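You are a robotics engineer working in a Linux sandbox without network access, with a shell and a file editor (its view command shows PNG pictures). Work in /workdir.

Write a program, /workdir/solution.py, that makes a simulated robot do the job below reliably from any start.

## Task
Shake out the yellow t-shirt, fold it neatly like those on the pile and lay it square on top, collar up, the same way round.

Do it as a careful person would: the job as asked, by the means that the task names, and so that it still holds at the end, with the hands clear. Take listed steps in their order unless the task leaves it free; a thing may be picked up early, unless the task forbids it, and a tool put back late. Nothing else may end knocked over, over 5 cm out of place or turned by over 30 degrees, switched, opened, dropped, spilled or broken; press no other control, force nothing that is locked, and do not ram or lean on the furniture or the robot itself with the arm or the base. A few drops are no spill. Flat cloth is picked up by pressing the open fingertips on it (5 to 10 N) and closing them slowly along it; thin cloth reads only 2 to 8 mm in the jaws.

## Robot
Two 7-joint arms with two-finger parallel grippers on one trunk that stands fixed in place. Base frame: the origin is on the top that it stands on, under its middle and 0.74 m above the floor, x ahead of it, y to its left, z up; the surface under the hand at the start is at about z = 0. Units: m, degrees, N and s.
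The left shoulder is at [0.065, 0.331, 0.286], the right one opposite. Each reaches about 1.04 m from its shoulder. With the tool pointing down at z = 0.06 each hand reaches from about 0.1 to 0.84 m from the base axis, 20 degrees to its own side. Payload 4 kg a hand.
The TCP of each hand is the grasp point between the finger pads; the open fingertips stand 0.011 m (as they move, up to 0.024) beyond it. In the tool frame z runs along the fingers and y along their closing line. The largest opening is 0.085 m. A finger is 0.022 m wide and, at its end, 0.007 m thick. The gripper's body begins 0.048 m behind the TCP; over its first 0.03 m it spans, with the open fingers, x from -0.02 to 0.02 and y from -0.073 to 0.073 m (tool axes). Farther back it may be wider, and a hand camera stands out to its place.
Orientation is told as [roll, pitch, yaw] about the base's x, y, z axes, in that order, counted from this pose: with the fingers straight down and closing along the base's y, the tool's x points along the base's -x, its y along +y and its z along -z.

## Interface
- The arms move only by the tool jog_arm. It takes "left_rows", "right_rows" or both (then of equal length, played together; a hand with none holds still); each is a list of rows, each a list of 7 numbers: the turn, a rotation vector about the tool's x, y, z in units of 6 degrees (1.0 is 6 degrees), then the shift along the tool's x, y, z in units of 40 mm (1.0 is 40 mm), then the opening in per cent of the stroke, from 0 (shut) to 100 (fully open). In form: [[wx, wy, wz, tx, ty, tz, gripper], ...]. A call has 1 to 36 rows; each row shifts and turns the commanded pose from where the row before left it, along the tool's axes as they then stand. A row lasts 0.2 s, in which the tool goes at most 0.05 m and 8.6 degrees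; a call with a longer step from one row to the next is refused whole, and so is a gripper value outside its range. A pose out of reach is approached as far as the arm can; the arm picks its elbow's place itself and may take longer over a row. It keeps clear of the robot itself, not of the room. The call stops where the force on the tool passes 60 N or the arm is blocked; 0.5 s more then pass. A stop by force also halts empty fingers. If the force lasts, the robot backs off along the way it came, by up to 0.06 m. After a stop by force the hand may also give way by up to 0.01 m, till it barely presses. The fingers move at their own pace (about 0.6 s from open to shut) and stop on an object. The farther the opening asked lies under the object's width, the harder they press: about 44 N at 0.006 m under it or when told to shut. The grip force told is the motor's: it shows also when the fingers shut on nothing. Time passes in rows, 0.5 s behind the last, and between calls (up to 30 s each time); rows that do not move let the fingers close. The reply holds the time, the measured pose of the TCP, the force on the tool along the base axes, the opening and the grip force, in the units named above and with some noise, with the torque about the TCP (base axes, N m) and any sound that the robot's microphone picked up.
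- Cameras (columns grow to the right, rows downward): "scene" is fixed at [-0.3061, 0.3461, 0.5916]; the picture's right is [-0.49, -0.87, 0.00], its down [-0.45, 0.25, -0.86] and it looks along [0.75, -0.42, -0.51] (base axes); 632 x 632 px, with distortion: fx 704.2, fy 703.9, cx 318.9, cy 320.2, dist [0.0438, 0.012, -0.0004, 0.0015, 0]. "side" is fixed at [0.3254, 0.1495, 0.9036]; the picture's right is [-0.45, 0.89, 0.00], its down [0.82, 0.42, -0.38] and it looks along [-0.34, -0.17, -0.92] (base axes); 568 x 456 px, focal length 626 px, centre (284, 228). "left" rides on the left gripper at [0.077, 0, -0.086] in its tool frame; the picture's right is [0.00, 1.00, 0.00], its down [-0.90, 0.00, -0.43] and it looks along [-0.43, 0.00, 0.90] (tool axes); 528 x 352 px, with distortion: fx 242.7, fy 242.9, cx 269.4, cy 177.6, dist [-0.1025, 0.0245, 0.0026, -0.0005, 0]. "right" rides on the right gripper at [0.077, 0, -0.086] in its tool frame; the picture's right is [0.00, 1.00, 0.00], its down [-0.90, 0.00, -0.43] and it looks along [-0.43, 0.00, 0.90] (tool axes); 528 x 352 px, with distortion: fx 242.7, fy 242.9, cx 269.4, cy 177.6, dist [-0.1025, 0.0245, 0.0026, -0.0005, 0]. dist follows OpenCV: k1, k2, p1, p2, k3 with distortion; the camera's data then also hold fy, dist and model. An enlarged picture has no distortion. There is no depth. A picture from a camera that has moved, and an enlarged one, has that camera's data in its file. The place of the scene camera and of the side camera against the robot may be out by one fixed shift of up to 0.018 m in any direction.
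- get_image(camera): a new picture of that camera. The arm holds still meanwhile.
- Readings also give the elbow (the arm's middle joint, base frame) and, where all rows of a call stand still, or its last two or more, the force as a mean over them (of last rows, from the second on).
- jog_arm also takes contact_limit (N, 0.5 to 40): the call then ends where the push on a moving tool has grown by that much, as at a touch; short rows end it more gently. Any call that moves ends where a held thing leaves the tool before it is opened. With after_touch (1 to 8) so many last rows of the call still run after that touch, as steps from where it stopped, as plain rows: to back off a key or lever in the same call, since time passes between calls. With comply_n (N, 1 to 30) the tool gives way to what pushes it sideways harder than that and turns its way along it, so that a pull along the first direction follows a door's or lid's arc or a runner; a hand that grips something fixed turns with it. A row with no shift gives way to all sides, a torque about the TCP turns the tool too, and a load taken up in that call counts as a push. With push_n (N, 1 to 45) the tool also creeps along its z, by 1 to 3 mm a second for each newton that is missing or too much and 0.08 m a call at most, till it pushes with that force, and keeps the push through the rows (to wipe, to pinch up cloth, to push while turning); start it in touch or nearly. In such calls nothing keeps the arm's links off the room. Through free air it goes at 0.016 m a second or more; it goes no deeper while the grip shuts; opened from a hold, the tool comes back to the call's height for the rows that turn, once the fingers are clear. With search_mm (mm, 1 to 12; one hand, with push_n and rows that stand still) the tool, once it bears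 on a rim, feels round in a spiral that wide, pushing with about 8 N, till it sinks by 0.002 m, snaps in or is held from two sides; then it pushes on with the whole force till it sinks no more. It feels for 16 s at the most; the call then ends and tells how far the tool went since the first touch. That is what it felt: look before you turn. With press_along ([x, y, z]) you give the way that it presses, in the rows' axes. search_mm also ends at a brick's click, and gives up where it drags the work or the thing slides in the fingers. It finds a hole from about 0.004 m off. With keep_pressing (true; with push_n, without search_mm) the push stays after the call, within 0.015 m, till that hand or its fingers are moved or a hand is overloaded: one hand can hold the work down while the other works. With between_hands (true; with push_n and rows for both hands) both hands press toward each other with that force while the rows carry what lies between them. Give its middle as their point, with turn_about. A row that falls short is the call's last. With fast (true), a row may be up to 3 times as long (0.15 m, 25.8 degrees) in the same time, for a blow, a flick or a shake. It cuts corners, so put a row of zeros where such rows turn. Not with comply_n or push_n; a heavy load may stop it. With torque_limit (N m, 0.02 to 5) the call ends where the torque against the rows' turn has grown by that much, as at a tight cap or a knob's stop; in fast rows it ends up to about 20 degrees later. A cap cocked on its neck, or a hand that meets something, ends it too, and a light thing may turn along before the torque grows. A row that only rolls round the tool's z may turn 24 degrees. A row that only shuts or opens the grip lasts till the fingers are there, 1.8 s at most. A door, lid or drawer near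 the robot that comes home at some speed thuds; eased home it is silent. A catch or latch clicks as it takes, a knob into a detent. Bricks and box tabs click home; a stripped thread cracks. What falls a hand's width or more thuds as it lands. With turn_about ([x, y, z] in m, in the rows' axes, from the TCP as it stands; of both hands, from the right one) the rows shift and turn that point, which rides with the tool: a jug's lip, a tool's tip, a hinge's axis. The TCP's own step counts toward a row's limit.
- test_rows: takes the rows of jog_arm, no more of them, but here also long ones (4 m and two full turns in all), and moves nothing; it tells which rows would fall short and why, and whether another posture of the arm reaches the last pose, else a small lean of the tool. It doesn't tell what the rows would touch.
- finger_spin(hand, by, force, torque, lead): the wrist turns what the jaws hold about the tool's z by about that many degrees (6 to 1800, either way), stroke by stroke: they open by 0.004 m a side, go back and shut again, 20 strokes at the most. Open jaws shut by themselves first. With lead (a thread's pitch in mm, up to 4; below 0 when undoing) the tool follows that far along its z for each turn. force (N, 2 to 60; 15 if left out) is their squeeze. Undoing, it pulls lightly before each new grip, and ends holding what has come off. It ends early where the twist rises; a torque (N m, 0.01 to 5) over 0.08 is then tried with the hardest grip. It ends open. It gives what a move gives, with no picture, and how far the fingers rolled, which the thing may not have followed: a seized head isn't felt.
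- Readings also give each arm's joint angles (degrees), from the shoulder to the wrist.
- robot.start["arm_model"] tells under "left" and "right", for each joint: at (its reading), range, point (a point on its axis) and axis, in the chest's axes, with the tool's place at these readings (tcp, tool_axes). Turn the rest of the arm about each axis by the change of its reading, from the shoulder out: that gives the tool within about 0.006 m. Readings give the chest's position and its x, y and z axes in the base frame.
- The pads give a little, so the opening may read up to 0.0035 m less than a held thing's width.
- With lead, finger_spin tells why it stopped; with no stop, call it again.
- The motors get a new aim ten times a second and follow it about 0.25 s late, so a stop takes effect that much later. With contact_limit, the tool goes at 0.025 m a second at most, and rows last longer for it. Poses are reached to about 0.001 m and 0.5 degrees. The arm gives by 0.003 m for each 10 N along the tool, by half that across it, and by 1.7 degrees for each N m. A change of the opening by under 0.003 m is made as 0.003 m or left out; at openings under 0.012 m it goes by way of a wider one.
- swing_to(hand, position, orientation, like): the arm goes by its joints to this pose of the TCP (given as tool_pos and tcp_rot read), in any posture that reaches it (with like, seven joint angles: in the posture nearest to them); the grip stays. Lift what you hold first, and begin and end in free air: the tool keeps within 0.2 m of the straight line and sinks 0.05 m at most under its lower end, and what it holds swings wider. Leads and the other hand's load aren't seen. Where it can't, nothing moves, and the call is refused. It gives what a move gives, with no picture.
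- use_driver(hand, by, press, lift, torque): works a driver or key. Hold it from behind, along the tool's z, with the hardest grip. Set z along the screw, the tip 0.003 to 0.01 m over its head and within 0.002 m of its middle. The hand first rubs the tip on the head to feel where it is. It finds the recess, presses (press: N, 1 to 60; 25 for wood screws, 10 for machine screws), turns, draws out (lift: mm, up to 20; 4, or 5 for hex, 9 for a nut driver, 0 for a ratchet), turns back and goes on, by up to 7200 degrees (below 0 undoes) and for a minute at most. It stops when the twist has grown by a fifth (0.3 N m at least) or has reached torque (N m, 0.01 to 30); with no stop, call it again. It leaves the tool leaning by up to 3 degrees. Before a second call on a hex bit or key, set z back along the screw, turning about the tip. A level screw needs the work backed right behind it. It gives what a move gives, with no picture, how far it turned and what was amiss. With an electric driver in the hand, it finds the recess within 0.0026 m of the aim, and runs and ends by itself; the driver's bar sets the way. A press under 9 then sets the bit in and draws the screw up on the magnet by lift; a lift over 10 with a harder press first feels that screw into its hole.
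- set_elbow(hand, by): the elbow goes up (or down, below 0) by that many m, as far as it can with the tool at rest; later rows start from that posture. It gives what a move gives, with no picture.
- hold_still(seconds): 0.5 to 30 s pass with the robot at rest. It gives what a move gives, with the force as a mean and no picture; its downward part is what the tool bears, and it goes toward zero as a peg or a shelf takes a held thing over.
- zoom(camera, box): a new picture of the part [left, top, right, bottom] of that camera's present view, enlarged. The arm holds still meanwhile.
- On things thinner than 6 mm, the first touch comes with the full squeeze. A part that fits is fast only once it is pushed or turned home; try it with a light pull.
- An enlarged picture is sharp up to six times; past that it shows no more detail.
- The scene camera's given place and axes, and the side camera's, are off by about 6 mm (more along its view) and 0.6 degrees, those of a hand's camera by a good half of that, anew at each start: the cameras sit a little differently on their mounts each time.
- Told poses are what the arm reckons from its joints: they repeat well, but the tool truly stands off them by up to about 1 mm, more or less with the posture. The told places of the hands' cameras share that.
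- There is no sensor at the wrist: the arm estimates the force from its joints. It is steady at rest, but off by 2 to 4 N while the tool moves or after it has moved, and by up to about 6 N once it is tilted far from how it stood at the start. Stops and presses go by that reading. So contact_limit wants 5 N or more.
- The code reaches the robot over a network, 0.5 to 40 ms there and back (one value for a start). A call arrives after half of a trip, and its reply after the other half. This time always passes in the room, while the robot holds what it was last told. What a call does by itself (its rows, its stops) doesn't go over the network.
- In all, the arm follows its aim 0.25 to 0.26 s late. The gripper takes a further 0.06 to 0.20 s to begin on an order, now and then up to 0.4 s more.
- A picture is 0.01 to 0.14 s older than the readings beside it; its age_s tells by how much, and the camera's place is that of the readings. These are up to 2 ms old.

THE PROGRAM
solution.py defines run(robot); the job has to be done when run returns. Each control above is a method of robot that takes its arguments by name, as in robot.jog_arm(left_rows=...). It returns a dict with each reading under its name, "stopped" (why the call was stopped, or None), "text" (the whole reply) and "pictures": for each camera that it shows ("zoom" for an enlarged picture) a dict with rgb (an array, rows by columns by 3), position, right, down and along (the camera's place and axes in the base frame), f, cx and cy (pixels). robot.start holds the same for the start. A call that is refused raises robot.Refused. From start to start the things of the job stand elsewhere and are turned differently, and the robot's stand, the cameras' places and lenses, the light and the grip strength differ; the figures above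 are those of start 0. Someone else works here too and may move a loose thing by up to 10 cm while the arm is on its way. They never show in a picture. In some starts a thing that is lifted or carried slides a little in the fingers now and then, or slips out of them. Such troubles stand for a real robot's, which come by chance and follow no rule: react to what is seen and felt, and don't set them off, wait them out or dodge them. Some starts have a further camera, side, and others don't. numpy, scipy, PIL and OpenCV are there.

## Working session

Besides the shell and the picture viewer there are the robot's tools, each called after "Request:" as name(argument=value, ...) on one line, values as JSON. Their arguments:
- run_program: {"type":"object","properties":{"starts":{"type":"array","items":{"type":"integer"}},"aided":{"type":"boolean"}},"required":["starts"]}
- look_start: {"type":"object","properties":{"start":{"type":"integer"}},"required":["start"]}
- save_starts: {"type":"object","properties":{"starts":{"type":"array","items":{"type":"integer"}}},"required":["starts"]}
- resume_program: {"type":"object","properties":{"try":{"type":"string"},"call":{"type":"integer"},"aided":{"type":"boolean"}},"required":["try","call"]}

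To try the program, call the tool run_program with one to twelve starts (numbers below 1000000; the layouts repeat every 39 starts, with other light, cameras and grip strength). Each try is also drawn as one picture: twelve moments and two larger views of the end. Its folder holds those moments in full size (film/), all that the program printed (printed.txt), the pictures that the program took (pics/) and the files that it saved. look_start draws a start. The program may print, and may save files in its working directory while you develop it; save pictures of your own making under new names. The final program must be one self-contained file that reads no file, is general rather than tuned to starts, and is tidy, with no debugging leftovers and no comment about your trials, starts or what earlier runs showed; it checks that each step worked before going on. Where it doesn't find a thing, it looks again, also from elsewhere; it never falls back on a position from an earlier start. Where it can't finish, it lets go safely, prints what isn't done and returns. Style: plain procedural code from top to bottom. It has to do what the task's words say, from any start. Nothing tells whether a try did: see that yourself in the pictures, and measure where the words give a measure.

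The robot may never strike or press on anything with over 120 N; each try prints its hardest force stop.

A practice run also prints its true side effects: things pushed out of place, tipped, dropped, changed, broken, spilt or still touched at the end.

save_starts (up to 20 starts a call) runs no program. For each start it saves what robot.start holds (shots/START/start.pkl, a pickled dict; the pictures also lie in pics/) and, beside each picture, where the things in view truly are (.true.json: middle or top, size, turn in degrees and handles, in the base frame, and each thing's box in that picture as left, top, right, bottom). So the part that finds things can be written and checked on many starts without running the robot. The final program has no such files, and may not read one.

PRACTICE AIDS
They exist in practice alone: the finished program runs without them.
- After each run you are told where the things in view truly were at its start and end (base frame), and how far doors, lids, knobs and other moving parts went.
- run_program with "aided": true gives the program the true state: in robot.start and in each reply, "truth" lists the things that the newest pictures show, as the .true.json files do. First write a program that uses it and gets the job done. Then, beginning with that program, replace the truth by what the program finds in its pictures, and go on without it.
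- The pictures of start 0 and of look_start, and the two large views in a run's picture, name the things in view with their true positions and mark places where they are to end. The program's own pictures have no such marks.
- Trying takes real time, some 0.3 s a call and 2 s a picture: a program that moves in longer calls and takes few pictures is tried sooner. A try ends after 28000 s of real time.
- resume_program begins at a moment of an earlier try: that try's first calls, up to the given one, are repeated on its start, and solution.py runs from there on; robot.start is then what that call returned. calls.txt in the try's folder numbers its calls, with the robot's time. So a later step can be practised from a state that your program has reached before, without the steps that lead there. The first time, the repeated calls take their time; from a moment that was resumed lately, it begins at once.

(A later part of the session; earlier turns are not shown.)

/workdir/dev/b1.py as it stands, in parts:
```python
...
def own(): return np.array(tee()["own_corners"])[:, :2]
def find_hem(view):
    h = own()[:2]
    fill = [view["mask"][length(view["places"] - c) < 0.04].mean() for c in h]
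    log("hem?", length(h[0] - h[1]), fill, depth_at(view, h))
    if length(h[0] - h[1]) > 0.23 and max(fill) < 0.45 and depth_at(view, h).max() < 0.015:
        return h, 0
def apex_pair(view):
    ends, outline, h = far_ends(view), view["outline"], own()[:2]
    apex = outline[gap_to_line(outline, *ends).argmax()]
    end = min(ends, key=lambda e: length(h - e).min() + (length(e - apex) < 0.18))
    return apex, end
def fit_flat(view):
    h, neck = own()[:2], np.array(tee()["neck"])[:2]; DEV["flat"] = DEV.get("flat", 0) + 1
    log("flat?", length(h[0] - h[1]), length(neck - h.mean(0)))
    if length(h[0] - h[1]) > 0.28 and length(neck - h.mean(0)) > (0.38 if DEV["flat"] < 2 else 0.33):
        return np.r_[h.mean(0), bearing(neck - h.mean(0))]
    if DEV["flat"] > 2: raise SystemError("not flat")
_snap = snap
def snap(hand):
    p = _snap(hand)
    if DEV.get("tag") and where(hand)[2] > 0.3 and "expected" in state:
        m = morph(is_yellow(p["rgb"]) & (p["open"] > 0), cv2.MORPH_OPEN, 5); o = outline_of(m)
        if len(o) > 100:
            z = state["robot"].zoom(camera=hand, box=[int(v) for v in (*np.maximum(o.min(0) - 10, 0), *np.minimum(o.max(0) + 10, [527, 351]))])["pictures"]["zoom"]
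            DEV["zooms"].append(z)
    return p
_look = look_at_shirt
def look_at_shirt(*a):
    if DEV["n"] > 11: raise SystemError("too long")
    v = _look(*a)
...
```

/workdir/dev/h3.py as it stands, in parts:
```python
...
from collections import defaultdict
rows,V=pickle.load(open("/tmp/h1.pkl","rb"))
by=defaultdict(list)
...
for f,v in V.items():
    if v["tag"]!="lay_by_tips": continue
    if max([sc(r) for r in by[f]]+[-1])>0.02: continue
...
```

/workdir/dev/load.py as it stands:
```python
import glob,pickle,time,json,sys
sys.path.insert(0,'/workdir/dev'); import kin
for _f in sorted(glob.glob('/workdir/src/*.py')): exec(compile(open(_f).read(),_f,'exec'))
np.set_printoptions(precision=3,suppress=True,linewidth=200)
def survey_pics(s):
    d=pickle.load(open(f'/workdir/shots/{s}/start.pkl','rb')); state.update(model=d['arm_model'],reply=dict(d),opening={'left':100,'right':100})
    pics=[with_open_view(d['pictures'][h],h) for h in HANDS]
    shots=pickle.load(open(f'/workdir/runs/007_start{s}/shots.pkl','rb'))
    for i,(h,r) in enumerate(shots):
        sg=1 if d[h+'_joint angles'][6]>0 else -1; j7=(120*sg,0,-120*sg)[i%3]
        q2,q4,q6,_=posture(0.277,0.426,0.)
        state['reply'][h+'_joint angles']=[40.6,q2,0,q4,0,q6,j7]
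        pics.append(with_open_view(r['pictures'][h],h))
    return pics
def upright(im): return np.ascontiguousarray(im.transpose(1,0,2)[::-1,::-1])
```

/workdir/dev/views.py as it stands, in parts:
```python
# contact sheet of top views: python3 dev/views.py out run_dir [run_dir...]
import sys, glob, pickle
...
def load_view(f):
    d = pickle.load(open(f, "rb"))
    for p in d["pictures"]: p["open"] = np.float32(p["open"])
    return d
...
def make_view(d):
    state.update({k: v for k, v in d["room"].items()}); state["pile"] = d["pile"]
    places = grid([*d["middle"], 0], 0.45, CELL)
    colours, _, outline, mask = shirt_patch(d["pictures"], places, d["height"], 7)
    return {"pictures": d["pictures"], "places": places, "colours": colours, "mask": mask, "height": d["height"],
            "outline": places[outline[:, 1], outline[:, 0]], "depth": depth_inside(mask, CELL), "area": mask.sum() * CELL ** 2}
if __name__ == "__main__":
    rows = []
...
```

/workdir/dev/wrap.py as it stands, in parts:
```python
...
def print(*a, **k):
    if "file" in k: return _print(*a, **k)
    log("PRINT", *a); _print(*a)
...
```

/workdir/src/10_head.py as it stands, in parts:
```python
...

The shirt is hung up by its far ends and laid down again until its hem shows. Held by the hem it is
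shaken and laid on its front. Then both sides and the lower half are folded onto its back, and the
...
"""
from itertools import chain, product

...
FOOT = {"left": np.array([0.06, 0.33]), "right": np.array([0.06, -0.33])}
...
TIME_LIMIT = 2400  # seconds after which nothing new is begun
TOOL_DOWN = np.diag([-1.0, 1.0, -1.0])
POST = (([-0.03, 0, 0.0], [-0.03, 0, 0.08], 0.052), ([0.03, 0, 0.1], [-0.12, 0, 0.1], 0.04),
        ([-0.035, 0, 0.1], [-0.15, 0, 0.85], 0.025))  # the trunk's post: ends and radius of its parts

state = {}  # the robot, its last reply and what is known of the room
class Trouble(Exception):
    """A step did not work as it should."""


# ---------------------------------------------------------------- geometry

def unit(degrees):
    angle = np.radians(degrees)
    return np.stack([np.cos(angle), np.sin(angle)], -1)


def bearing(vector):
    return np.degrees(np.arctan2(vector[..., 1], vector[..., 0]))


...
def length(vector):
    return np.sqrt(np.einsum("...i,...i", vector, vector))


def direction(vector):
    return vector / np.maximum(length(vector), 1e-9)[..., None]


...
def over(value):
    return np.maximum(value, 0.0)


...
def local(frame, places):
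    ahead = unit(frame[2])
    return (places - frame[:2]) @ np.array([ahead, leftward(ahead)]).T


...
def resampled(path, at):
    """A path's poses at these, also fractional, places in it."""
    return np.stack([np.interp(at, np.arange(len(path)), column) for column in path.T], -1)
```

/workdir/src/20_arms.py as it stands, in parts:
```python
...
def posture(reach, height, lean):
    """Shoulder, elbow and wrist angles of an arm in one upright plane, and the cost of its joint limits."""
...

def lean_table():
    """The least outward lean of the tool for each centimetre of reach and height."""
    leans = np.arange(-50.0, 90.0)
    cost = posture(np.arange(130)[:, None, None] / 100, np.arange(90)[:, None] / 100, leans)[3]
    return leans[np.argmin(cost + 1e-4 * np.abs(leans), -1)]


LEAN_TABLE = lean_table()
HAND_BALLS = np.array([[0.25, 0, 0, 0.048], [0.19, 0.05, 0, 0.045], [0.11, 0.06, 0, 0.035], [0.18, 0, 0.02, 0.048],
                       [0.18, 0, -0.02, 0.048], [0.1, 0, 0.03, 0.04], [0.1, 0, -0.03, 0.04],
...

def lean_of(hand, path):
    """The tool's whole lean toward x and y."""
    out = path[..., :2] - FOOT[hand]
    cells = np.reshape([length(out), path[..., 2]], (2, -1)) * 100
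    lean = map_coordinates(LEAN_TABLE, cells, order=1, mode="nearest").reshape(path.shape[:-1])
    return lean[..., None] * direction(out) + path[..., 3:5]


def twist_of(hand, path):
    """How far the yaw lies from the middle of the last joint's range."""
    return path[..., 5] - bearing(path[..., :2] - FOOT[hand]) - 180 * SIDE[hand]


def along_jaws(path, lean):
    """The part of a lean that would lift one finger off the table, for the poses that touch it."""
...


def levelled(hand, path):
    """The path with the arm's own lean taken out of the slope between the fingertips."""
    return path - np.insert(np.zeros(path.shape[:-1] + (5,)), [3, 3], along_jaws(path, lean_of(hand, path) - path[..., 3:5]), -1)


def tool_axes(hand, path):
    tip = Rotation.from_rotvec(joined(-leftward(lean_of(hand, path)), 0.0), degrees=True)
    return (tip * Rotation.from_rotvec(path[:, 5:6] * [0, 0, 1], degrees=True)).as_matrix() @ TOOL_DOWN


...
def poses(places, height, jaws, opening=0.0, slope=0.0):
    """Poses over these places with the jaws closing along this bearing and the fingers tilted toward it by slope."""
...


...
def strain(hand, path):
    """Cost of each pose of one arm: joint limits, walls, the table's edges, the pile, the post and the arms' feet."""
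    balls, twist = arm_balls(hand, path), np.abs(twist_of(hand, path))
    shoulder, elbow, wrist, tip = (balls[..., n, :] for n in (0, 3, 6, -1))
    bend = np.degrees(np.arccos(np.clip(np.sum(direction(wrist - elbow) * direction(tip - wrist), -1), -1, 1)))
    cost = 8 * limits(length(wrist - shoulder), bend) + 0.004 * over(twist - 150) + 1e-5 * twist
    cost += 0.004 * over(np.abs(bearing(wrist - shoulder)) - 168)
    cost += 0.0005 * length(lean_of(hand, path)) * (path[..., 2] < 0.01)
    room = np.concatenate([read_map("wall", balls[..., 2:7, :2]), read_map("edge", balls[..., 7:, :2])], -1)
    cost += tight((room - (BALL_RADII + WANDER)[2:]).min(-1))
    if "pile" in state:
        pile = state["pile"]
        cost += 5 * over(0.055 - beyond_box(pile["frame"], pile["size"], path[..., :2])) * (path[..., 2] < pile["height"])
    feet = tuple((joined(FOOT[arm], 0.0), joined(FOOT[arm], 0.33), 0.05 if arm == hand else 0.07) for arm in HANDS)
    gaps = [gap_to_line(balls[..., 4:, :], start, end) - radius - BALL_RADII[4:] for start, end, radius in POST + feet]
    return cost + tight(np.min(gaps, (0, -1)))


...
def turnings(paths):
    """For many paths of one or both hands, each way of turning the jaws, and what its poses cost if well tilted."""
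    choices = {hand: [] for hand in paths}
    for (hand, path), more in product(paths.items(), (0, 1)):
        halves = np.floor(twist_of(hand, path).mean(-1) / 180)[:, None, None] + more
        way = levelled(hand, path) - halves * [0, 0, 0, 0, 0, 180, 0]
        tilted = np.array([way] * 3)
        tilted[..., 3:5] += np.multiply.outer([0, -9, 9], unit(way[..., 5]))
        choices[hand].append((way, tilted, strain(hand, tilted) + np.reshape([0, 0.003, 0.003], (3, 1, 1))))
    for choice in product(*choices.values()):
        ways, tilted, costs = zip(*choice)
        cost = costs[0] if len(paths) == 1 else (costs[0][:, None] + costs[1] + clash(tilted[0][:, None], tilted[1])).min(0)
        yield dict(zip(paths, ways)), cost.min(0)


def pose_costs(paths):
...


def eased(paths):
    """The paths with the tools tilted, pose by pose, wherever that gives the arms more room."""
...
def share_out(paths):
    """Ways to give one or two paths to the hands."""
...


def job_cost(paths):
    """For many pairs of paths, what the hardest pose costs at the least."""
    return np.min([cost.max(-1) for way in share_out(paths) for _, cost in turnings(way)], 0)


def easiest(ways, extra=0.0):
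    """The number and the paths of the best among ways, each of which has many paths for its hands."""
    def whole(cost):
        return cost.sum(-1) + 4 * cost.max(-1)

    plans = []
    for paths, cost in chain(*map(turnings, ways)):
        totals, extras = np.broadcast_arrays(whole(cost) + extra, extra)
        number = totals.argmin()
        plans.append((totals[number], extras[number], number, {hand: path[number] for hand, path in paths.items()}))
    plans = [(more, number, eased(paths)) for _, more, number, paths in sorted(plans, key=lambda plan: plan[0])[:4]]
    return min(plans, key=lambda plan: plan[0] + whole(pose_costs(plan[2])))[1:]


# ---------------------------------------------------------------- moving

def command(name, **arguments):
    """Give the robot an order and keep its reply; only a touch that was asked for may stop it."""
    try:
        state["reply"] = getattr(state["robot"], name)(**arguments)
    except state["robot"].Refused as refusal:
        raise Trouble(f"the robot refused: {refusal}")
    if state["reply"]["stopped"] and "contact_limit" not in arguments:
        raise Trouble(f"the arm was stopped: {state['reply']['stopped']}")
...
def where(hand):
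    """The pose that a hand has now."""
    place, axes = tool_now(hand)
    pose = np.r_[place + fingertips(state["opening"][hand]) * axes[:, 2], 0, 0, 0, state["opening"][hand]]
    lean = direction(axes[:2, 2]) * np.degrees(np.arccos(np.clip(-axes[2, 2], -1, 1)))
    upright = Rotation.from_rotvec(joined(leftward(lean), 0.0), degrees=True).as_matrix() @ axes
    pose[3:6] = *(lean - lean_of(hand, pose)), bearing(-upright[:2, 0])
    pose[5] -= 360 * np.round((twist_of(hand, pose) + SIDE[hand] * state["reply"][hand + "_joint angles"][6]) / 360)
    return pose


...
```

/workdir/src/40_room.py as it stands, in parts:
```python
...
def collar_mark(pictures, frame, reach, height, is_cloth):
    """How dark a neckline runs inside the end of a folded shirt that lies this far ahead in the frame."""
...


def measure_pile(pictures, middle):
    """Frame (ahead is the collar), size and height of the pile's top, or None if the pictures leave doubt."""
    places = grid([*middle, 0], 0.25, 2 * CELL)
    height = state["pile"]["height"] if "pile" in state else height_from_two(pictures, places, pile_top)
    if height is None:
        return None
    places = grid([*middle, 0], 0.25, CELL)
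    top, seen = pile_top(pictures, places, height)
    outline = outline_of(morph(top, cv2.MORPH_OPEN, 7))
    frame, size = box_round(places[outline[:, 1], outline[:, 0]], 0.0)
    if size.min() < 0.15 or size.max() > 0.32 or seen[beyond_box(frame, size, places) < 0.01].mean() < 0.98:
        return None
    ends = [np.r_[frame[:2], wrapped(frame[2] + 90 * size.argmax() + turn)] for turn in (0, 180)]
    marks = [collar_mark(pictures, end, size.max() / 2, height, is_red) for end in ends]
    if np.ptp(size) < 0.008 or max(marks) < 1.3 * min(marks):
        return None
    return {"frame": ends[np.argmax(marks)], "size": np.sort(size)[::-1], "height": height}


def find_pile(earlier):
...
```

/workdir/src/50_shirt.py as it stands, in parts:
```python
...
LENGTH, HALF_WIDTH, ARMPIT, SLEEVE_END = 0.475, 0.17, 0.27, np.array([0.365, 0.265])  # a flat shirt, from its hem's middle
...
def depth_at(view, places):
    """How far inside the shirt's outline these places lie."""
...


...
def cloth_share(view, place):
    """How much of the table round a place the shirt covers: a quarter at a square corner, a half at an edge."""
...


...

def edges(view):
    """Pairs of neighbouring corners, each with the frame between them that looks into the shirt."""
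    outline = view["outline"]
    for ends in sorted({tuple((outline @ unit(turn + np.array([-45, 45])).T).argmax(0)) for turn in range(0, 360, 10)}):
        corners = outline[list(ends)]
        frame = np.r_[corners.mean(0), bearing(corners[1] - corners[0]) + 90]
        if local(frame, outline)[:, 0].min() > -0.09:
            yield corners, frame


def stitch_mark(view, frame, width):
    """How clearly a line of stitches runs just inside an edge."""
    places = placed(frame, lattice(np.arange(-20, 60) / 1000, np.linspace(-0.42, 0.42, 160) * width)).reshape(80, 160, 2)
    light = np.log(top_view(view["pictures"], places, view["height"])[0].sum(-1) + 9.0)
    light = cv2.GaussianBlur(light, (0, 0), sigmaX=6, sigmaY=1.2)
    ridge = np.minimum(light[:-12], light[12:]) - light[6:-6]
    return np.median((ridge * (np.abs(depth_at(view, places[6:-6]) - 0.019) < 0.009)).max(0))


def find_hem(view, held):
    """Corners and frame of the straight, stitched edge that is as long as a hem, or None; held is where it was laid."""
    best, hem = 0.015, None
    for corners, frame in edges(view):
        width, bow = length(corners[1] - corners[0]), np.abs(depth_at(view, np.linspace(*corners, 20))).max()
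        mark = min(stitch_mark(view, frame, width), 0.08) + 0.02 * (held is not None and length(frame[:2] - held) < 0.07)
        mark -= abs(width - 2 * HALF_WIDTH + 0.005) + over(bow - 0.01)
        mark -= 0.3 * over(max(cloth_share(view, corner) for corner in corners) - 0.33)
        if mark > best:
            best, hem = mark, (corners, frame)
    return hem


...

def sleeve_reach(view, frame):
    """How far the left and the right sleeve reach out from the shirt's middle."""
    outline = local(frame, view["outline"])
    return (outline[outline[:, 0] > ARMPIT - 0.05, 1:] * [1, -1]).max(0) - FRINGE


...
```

View /workdir/v/a.png

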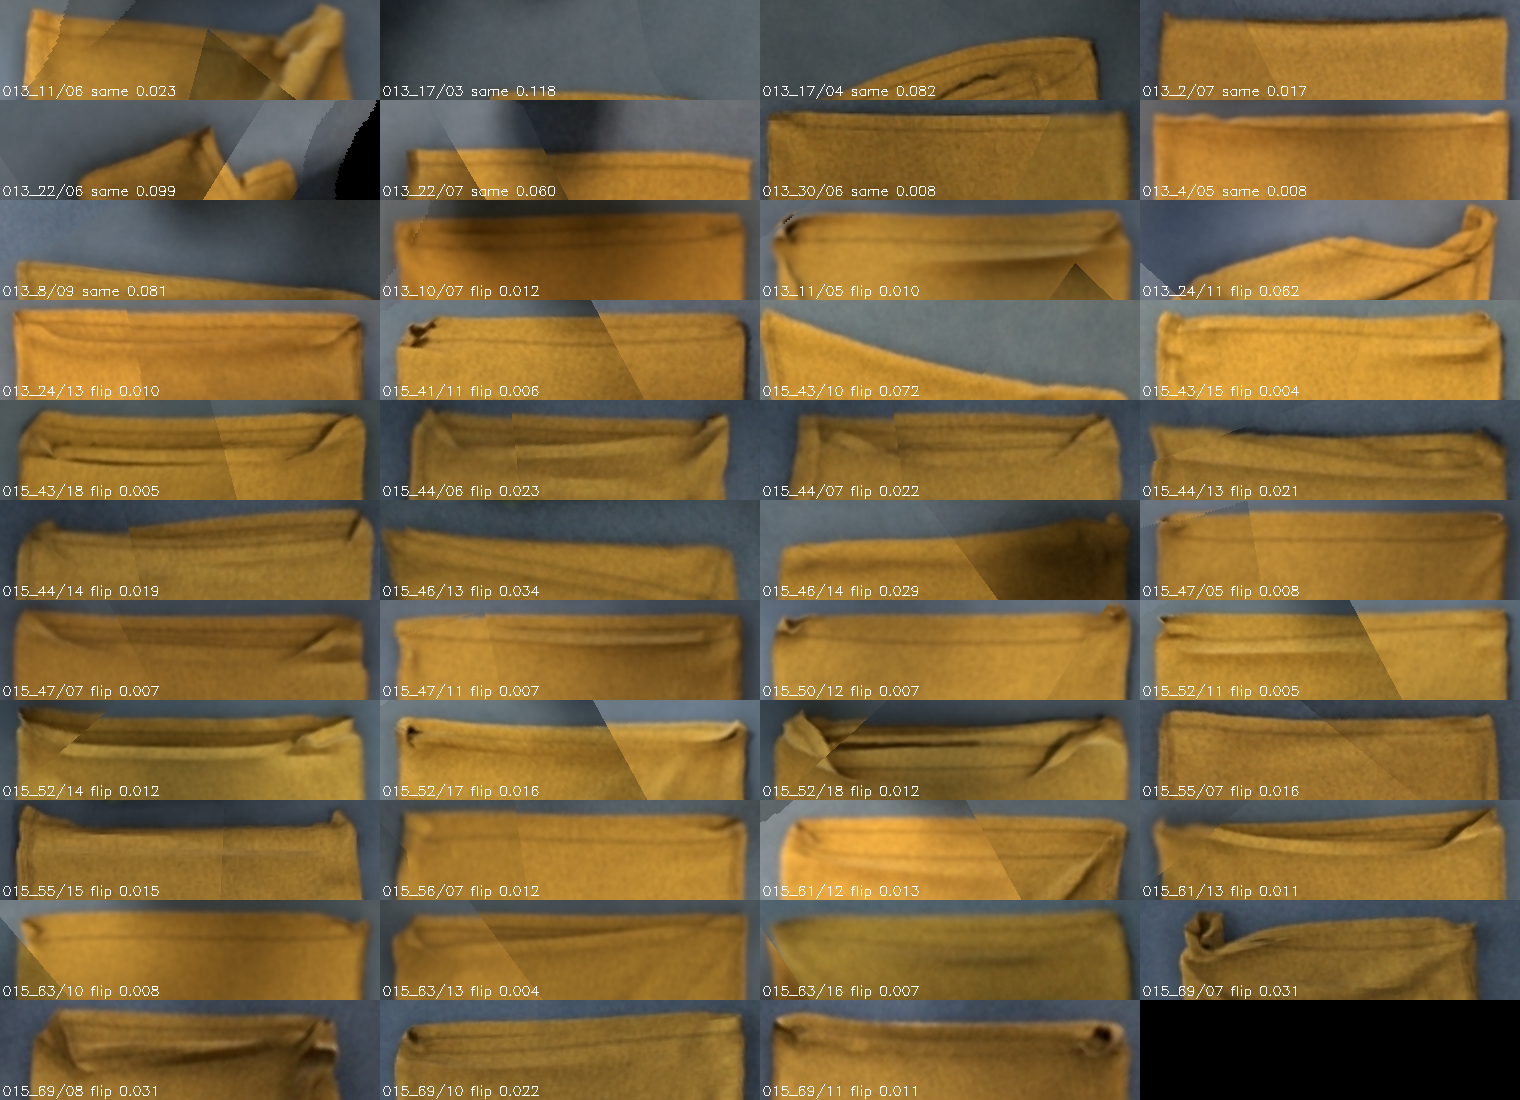

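```bash
cd /workdir && python3 - <<'E'
import re
def sub(path, old, new, count=1):
    s=open(path).read(); assert s.count(old)>=1, (path, old[:60]); open(path,'w').write(s.replace(old,new,count))
def between(path, start, end, new):
    s=open(path).read(); a=s.index(start); b=s.index(end,a) if end else len(s); open(path,'w').write(s[:a]+new+s[b:])
H='src/10_head.py'; A='src/20_arms.py'
sub(H,'[-0.15, 0, 0.85], 0.025))','[-0.15, 0, 0.85], 0.04))')
between(H,'The shirt is hung up','"""\nfrom','''The shirt is hung up by its far ends and laid down again until its hem shows and its back is up. Held
by the hem it is shaken and laid flat. Then both sides and the lower half are folded onto its back,
and the parcel is turned over as it is carried onto the pile. Every step starts from a new look.

A pose is seven numbers: the place of the fingertips (x, y, z), the tilt wanted toward x and y, the
yaw (degrees) and the opening (per cent). A path is an array of poses. A cost tells how far a pose or
a place falls short of the room that it needs; nothing is begun that costs more than ROOM_LIMIT.
''')
sub(H,'TOOL_DOWN =','ROOM_LIMIT = 0.065\nTOOL_DOWN =')
between(A,'def lean_table','HAND_BALLS =','''def lean_range():
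    """The least and the most outward lean of the tool for each centimetre of reach and height."""
    leans = np.arange(-60.0, 90.0)
    cost = posture(np.arange(130)[:, None, None] / 100, np.arange(90)[:, None] / 100, leans)[3]
    return leans[np.argmin(cost + 1e-7 * leans, -1)], leans[np.argmin(cost - 1e-7 * leans, -1)]


LEAN_RANGE = lean_range()
''')
between(A,'def lean_of','def twist_of','''def lean_of(hand, path):
    """The tool's lean toward x and y: as near to the tilt wanted as the arm's joints allow."""
    out = path[..., :2] - FOOT[hand]
    cells = np.reshape([length(out), path[..., 2]], (2, -1)) * 100
    least, most = (map_coordinates(table, cells, order=1, mode="nearest").reshape(path.shape[:-1]) for table in LEAN_RANGE)
    wanted = np.sum(path[..., 3:5] * direction(out), -1)
    return path[..., 3:5] + (np.clip(wanted, least, most) - wanted)[..., None] * direction(out)


''')
between(A,'def levelled','def tool_axes','''def settled(hand, path):
    """The path with the lean that the arm needs taken into its tilt, as far as that lifts no finger off the table."""
    path = np.array(path)
    for _ in range(4):
        forced = lean_of(hand, path) - path[..., 3:5]
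        path[..., 3:5] += forced - along_jaws(path, forced)
    return path


''')
sub(A,'''    cost += 0.0005 * length(lean_of(hand, path)) * (path[..., 2] < 0.01)
''','''    lean = lean_of(hand, path)
    cost += 0.0005 * length(lean) * (path[..., 2] < 0.01) + 0.008 * length(along_jaws(path, lean - path[..., 3:5]))
''')
sub(A,'way = levelled(hand, path) - halves','way = settled(hand, path) - halves')
sub(A,'np.multiply.outer([0, -9, 9], unit','np.multiply.outer([0, -12, 12], unit')
between(A,'def job_cost','# ------------------------------------------------------------','''def job_cost(paths):
    """For many pairs of paths, what the hardest pose costs at the least."""
    return np.min([cost.max(-1) for way in share_out(paths) for _, cost in turnings(way)], 0)


def burden(cost):
    """One figure for the costs along the last axis, in which the worst counts most."""
    return cost.sum(-1) + 4 * cost.max(-1) + 20 * over(cost.max(-1) - 0.04)


def easiest(ways, extra=0.0):
    """The number and the paths of the best among ways, each of which has many paths for its hands."""
    plans, checked = [], []
    for paths, cost in chain(*map(turnings, ways)):
        totals, extras = np.broadcast_arrays(burden(cost) + extra, extra)
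        plans += [(totals[number], extras[number], number, {hand: path[number] for hand, path in paths.items()})
                  for number in totals.argsort()[:2]]
    for _, more, number, paths in sorted(plans, key=lambda plan: plan[0])[:6]:
        paths = eased(paths)
        cost = pose_costs({hand: resampled(path, np.arange(2 * len(path) - 1) / 2) for hand, path in paths.items()})
        if cost.max() < ROOM_LIMIT:
            checked.append((more + burden(cost), number, paths))
    if not checked:
        raise NoRoom("the arms have no room for the next step")
    return min(checked, key=lambda plan: plan[0])[1:]


''')
sub(H,'''    """A step did not work as it should."""
''','''    """A step did not work as it should."""


class NoRoom(Trouble):
    """A step was not begun, as the arms have no room for it."""
''')
sub(A,'pose[3:6] = *(lean - lean_of(hand, pose)), bearing(-upright[:2, 0])','pose[3:6] = *lean, bearing(-upright[:2, 0])')
R='src/40_room.py'
between(R,'    marks = [collar_mark','    return {"frame": ends','''    marks = [collar_mark(pictures, end, size.max() / 2, height, is_red) for end in ends]
    if "pile" in state:
        marks = [unit(end[2]) @ unit(state["pile"]["frame"][2]) for end in ends]
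    if np.ptp(size) < 0.008 or max(marks) < 1.3 * min(marks):
        return None
''')
S='src/50_shirt.py'
between(S,'def edges','def stitch_mark','''def corners_of(view, sharpness):
    """The points at which the hull of the outline turns by at least this many degrees."""
    outline, ways = view["outline"], unit(np.arange(0, 360, 5))
    hull, corners = outline[(outline @ ways.T).argmax(0)], []
    near = length(hull[:, None] - hull) < 0.03
    while 5 * near.sum(1).max() >= sharpness:
        group = near[near.sum(1).argmax()]
        corners.append(outline[(outline @ ways[group].sum(0)).argmax()])
        near = near & ~group & ~group[:, None]
    return corners


def edges(view, corners):
    """Each two of the corners, the left one first, with the frame between them that looks into the shirt."""
    for ends in map(np.array, permutations(corners, 2)):
        frame = np.r_[ends.mean(0), bearing(ends[1] - ends[0]) + 90]
        if local(frame, view["outline"])[:, 0].mean() > 0:
            yield ends, frame


''')
sub(H,'import chain, product','import chain, permutations, product')
between(S,'def find_hem','def sleeve_reach','''def find_hem(view):
    """Corners and frame of the straight, stitched edge that is as long as a hem, or None."""
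    best, hem = 0.0, None
    for corners, frame in edges(view, corners_of(view, 30)):
        width, bow = length(corners[1] - corners[0]), np.abs(depth_at(view, np.linspace(*corners, 20))).max()
        mark = 0.01 + np.clip(stitch_mark(view, frame, width), 0, 0.06) / 2
        mark -= abs(width - 2 * HALF_WIDTH + 0.005) + over(bow - 0.01)
        mark -= 0.4 * over(max(cloth_share(view, corner) for corner in corners) - 0.33)
        if mark > best:
            best, hem = mark, (corners, frame)
    return hem


def fresh_holds(view):
    """Pairs of sharp corners, far apart and with little cloth beyond them, other than those last held; the best first."""
    def worth(edge):
        corners, frame = edge
        return length(corners[1] - corners[0]) - 0.5 * over(-local(frame, view["outline"])[:, 0].min() - 0.13)

    fresh = [edge for edge in edges(view, corners_of(view, 55)) if local(state["laid"], edge[0])[:, 0].max() > 0.08]
    return [edge[0] for edge in sorted(fresh, key=worth, reverse=True) if worth(edge) > 0.3]


def sleeve_ends(view, hem):
    """The points of the outline that lie farthest out to the right and to the left, away from the hem."""
    return view["outline"][(view["outline"] @ unit(hem[2] + np.array([-60, 60])).T).argmax(0)]


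''')
E
cat > dev/h5.py <<'E'
exec(open("dev/views.py").read().split("if __name__")[0])
rows,V=pickle.load(open("/tmp/h1.pkl","rb"))
n=0
for f,s in V.items():
    if s["tag"]!="lay_by_tips": continue
    d=load_view(f); v=make_view(d); own=s["own"]; state["laid"]=s["laid"]
    lab=lambda p:"H" if length(own[:2]-p).min()<0.035 else "S" if length(own[2:]-p).min()<0.05 else "s" if length(own[2:]-p).min()<0.11 else "?"
    h=find_hem(v); good=min([r["err"] for r in rows if r["f"]==f]+[1])
    name=f[5:-4].replace("start","").replace("view","")
    if h is not None:
        err=min(length(h[0]-own[:2]).max(),length(h[0]-own[1::-1]).max())
        if err>0.02 or v["area"]<0.115: print(name,"A%.3f"%v["area"],"hem err %.3f w %.3f"%(err,length(h[0][0]-h[0][1])))
        else: n+=1
    else: print(name,"A%.3f"%v["area"],"MISSED %.3f"%good if good<0.03 else "",s["laid"] is not None and [lab(c[0])+lab(c[1])+" %.2f"%length(c[0]-c[1]) for c in fresh_holds(v)])
print("good",n)
E
python3 dev/h5.py; python3 - <<'E'
exec(open("/workdir/dev/load.py").read())
for z in (0,12,30,48,60): print(z,[(r,int(LEAN_RANGE[0][r,z]),int(LEAN_RANGE[1][r,z])) for r in (10,16,22,30,45,60,72,80,90,100)])
E
```

```text
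013_10/04 A0.121  ['SS 0.53', 'HS 0.38']
013_10/05 A0.159 MISSED 0.007 ['HS 0.55', 'HH 0.32']
013_11/03 A0.111  ['sS 0.46', 'SH 0.33']
013_11/08 A0.139 hem err 0.038 w 0.310
013_11/10 A0.095  ['SS 0.51', 'SH 0.35']
013_17/09 A0.115  ['SS 0.53', 'HS 0.36']
013_2/03 A0.058  []
013_2/04 A0.108  ['SS 0.50', '?S 0.30']
013_22/03 A0.052  []
013_22/04 A0.061  []
013_22/05 A0.084 hem err 0.310 w 0.336
013_22/10 A0.118  ['SS 0.54', 'HS 0.37']
013_22/11 A0.155 MISSED 0.004 ['Hs 0.55', 'SH 0.49', 'sS 0.42', 'Hs 0.39']
013_24/04 A0.093  ['SS 0.43', 'HS 0.36']
013_24/09 A0.098  ['sS 0.46', 'SH 0.36']
013_30/04 A0.107  ['SS 0.53', 'SH 0.32']
013_4/03 A0.109  ['sS 0.44', 'SH 0.34']
013_5/03 A0.100  ['SS 0.48', 'SH 0.32']
013_5/05 A0.144 hem err 0.033 w 0.317
013_8/03 A0.065 MISSED 0.005 ['SH 0.37', 'HS 0.31']
013_8/07 A0.070  ['HS 0.38', 'SH 0.37']
015_41/09 A0.097  ['SS 0.52']
015_43/04 A0.077  ['SH 0.37', 'HS 0.35']
015_43/05 A0.091  ['SS 0.50', 'SH 0.36']
015_43/06 A0.138 hem err 0.047 w 0.362
015_43/09 A0.135 hem err 0.045 w 0.367
015_43/13 A0.128  ['H? 0.52', '?S 0.49', 'HS 0.37', '?? 0.35', 'S? 0.35']
015_44/04 A0.094 hem err 0.009 w 0.330
015_44/12 A0.155 hem err 0.027 w 0.332
015_46/04 A0.067  ['?? 0.48', 'HS 0.42', '?S 0.32']
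015_46/06 A0.108  ['SS 0.49', 'HS 0.37']
015_46/07 A0.117  ['?H 0.51', 'S? 0.47', 'S? 0.35', '?H 0.34', '?? 0.32']
015_46/08 A0.126  ['Hs 0.49', '?S 0.48', 'sS 0.44', 'SH 0.39']
015_46/10 A0.092 hem err 0.010 w 0.317
015_46/11 A0.157  ['Hs 0.53', 'S? 0.52', 'sS 0.44', '?s 0.35', 'H? 0.33']
015_46/12 A0.153 hem err 0.049 w 0.319
015_50/04 A0.118  ['SS 0.54', 'HS 0.37']
015_50/06 A0.139  ['Hs 0.52', 'S? 0.52', 'sS 0.43', '?s 0.37', 'H? 0.30']
015_50/08 A0.095  ['sS 0.48', 'SH 0.37']
015_50/09 A0.141  ['HS 0.49']
015_52/04 A0.112  ['SS 0.50', 'HS 0.36']
015_52/05 A0.148  ['SH 0.52', 'SS 0.52']
015_55/05 A0.081 MISSED 0.009 ['HS 0.56', '?H 0.41', 'SH 0.38']
015_55/06 A0.152 MISSED 0.027 ['HS 0.54']
015_55/14 A0.153 hem err 0.024 w 0.320
015_55/16 A0.156 MISSED 0.029 ['sH 0.54', 'HS 0.52', 'Ss 0.44', 'sH 0.37', 'HH 0.30']
015_56/05 A0.116  ['SS 0.51', 'HS 0.37']
015_61/04 A0.112  ['SS 0.52', 'HS 0.37']
015_61/09 A0.112  ['SS 0.51', 'HS 0.36']
015_61/10 A0.161 MISSED 0.013 ['HS 0.53']
015_63/04 A0.094 hem err 0.022 w 0.326
015_63/05 A0.069 hem err 0.019 w 0.306
015_63/07 A0.115  ['SS 0.51', 'SH 0.34']
015_63/08 A0.145 hem err 0.103 w 0.339
015_69/04 A0.101 hem err 0.063 w 0.363
015_69/05 A0.128  ['SH 0.52', 'H? 0.42']
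015_69/06 A0.122  ['?H 0.52', '?S 0.51', 'HS 0.39', 'S? 0.35']
good 33
0 [(10, -60, -29), (16, -60, -18), (22, -60, -7), (30, -60, 7), (45, -45, 89), (60, -21, 89), (72, 0, 89), (80, 14, 89), (90, 32, 89), (100, 59, 89)]
12 [(10, -60, -20), (16, -60, -7), (22, -60, 3), (30, -60, 15), (45, -39, 38), (60, -18, 89), (72, 3, 89), (80, 17, 89), (90, 34, 89), (100, 56, 89)]
30 [(10, -59, 61), (16, -49, 45), (22, -42, 42), (30, -34, 44), (45, -19, 56), (60, -4, 89), (72, 14, 89), (80, 27, 89), (90, 43, 89), (100, 63, 89)]
48 [(10, 17, 89), (16, 9, 89), (22, 4, 82), (30, 2, 78), (45, 6, 83), (60, 16, 89), (72, 32, 89), (80, 43, 89), (90, 58, 89), (100, 78, 89)]
60 [(10, 39, 89), (16, 32, 89), (22, 27, 89), (30, 23, 89), (45, 24, 89), (60, 34, 89), (72, 47, 89), (80, 57, 89), (90, 71, 89), (100, 89, 89)]
```

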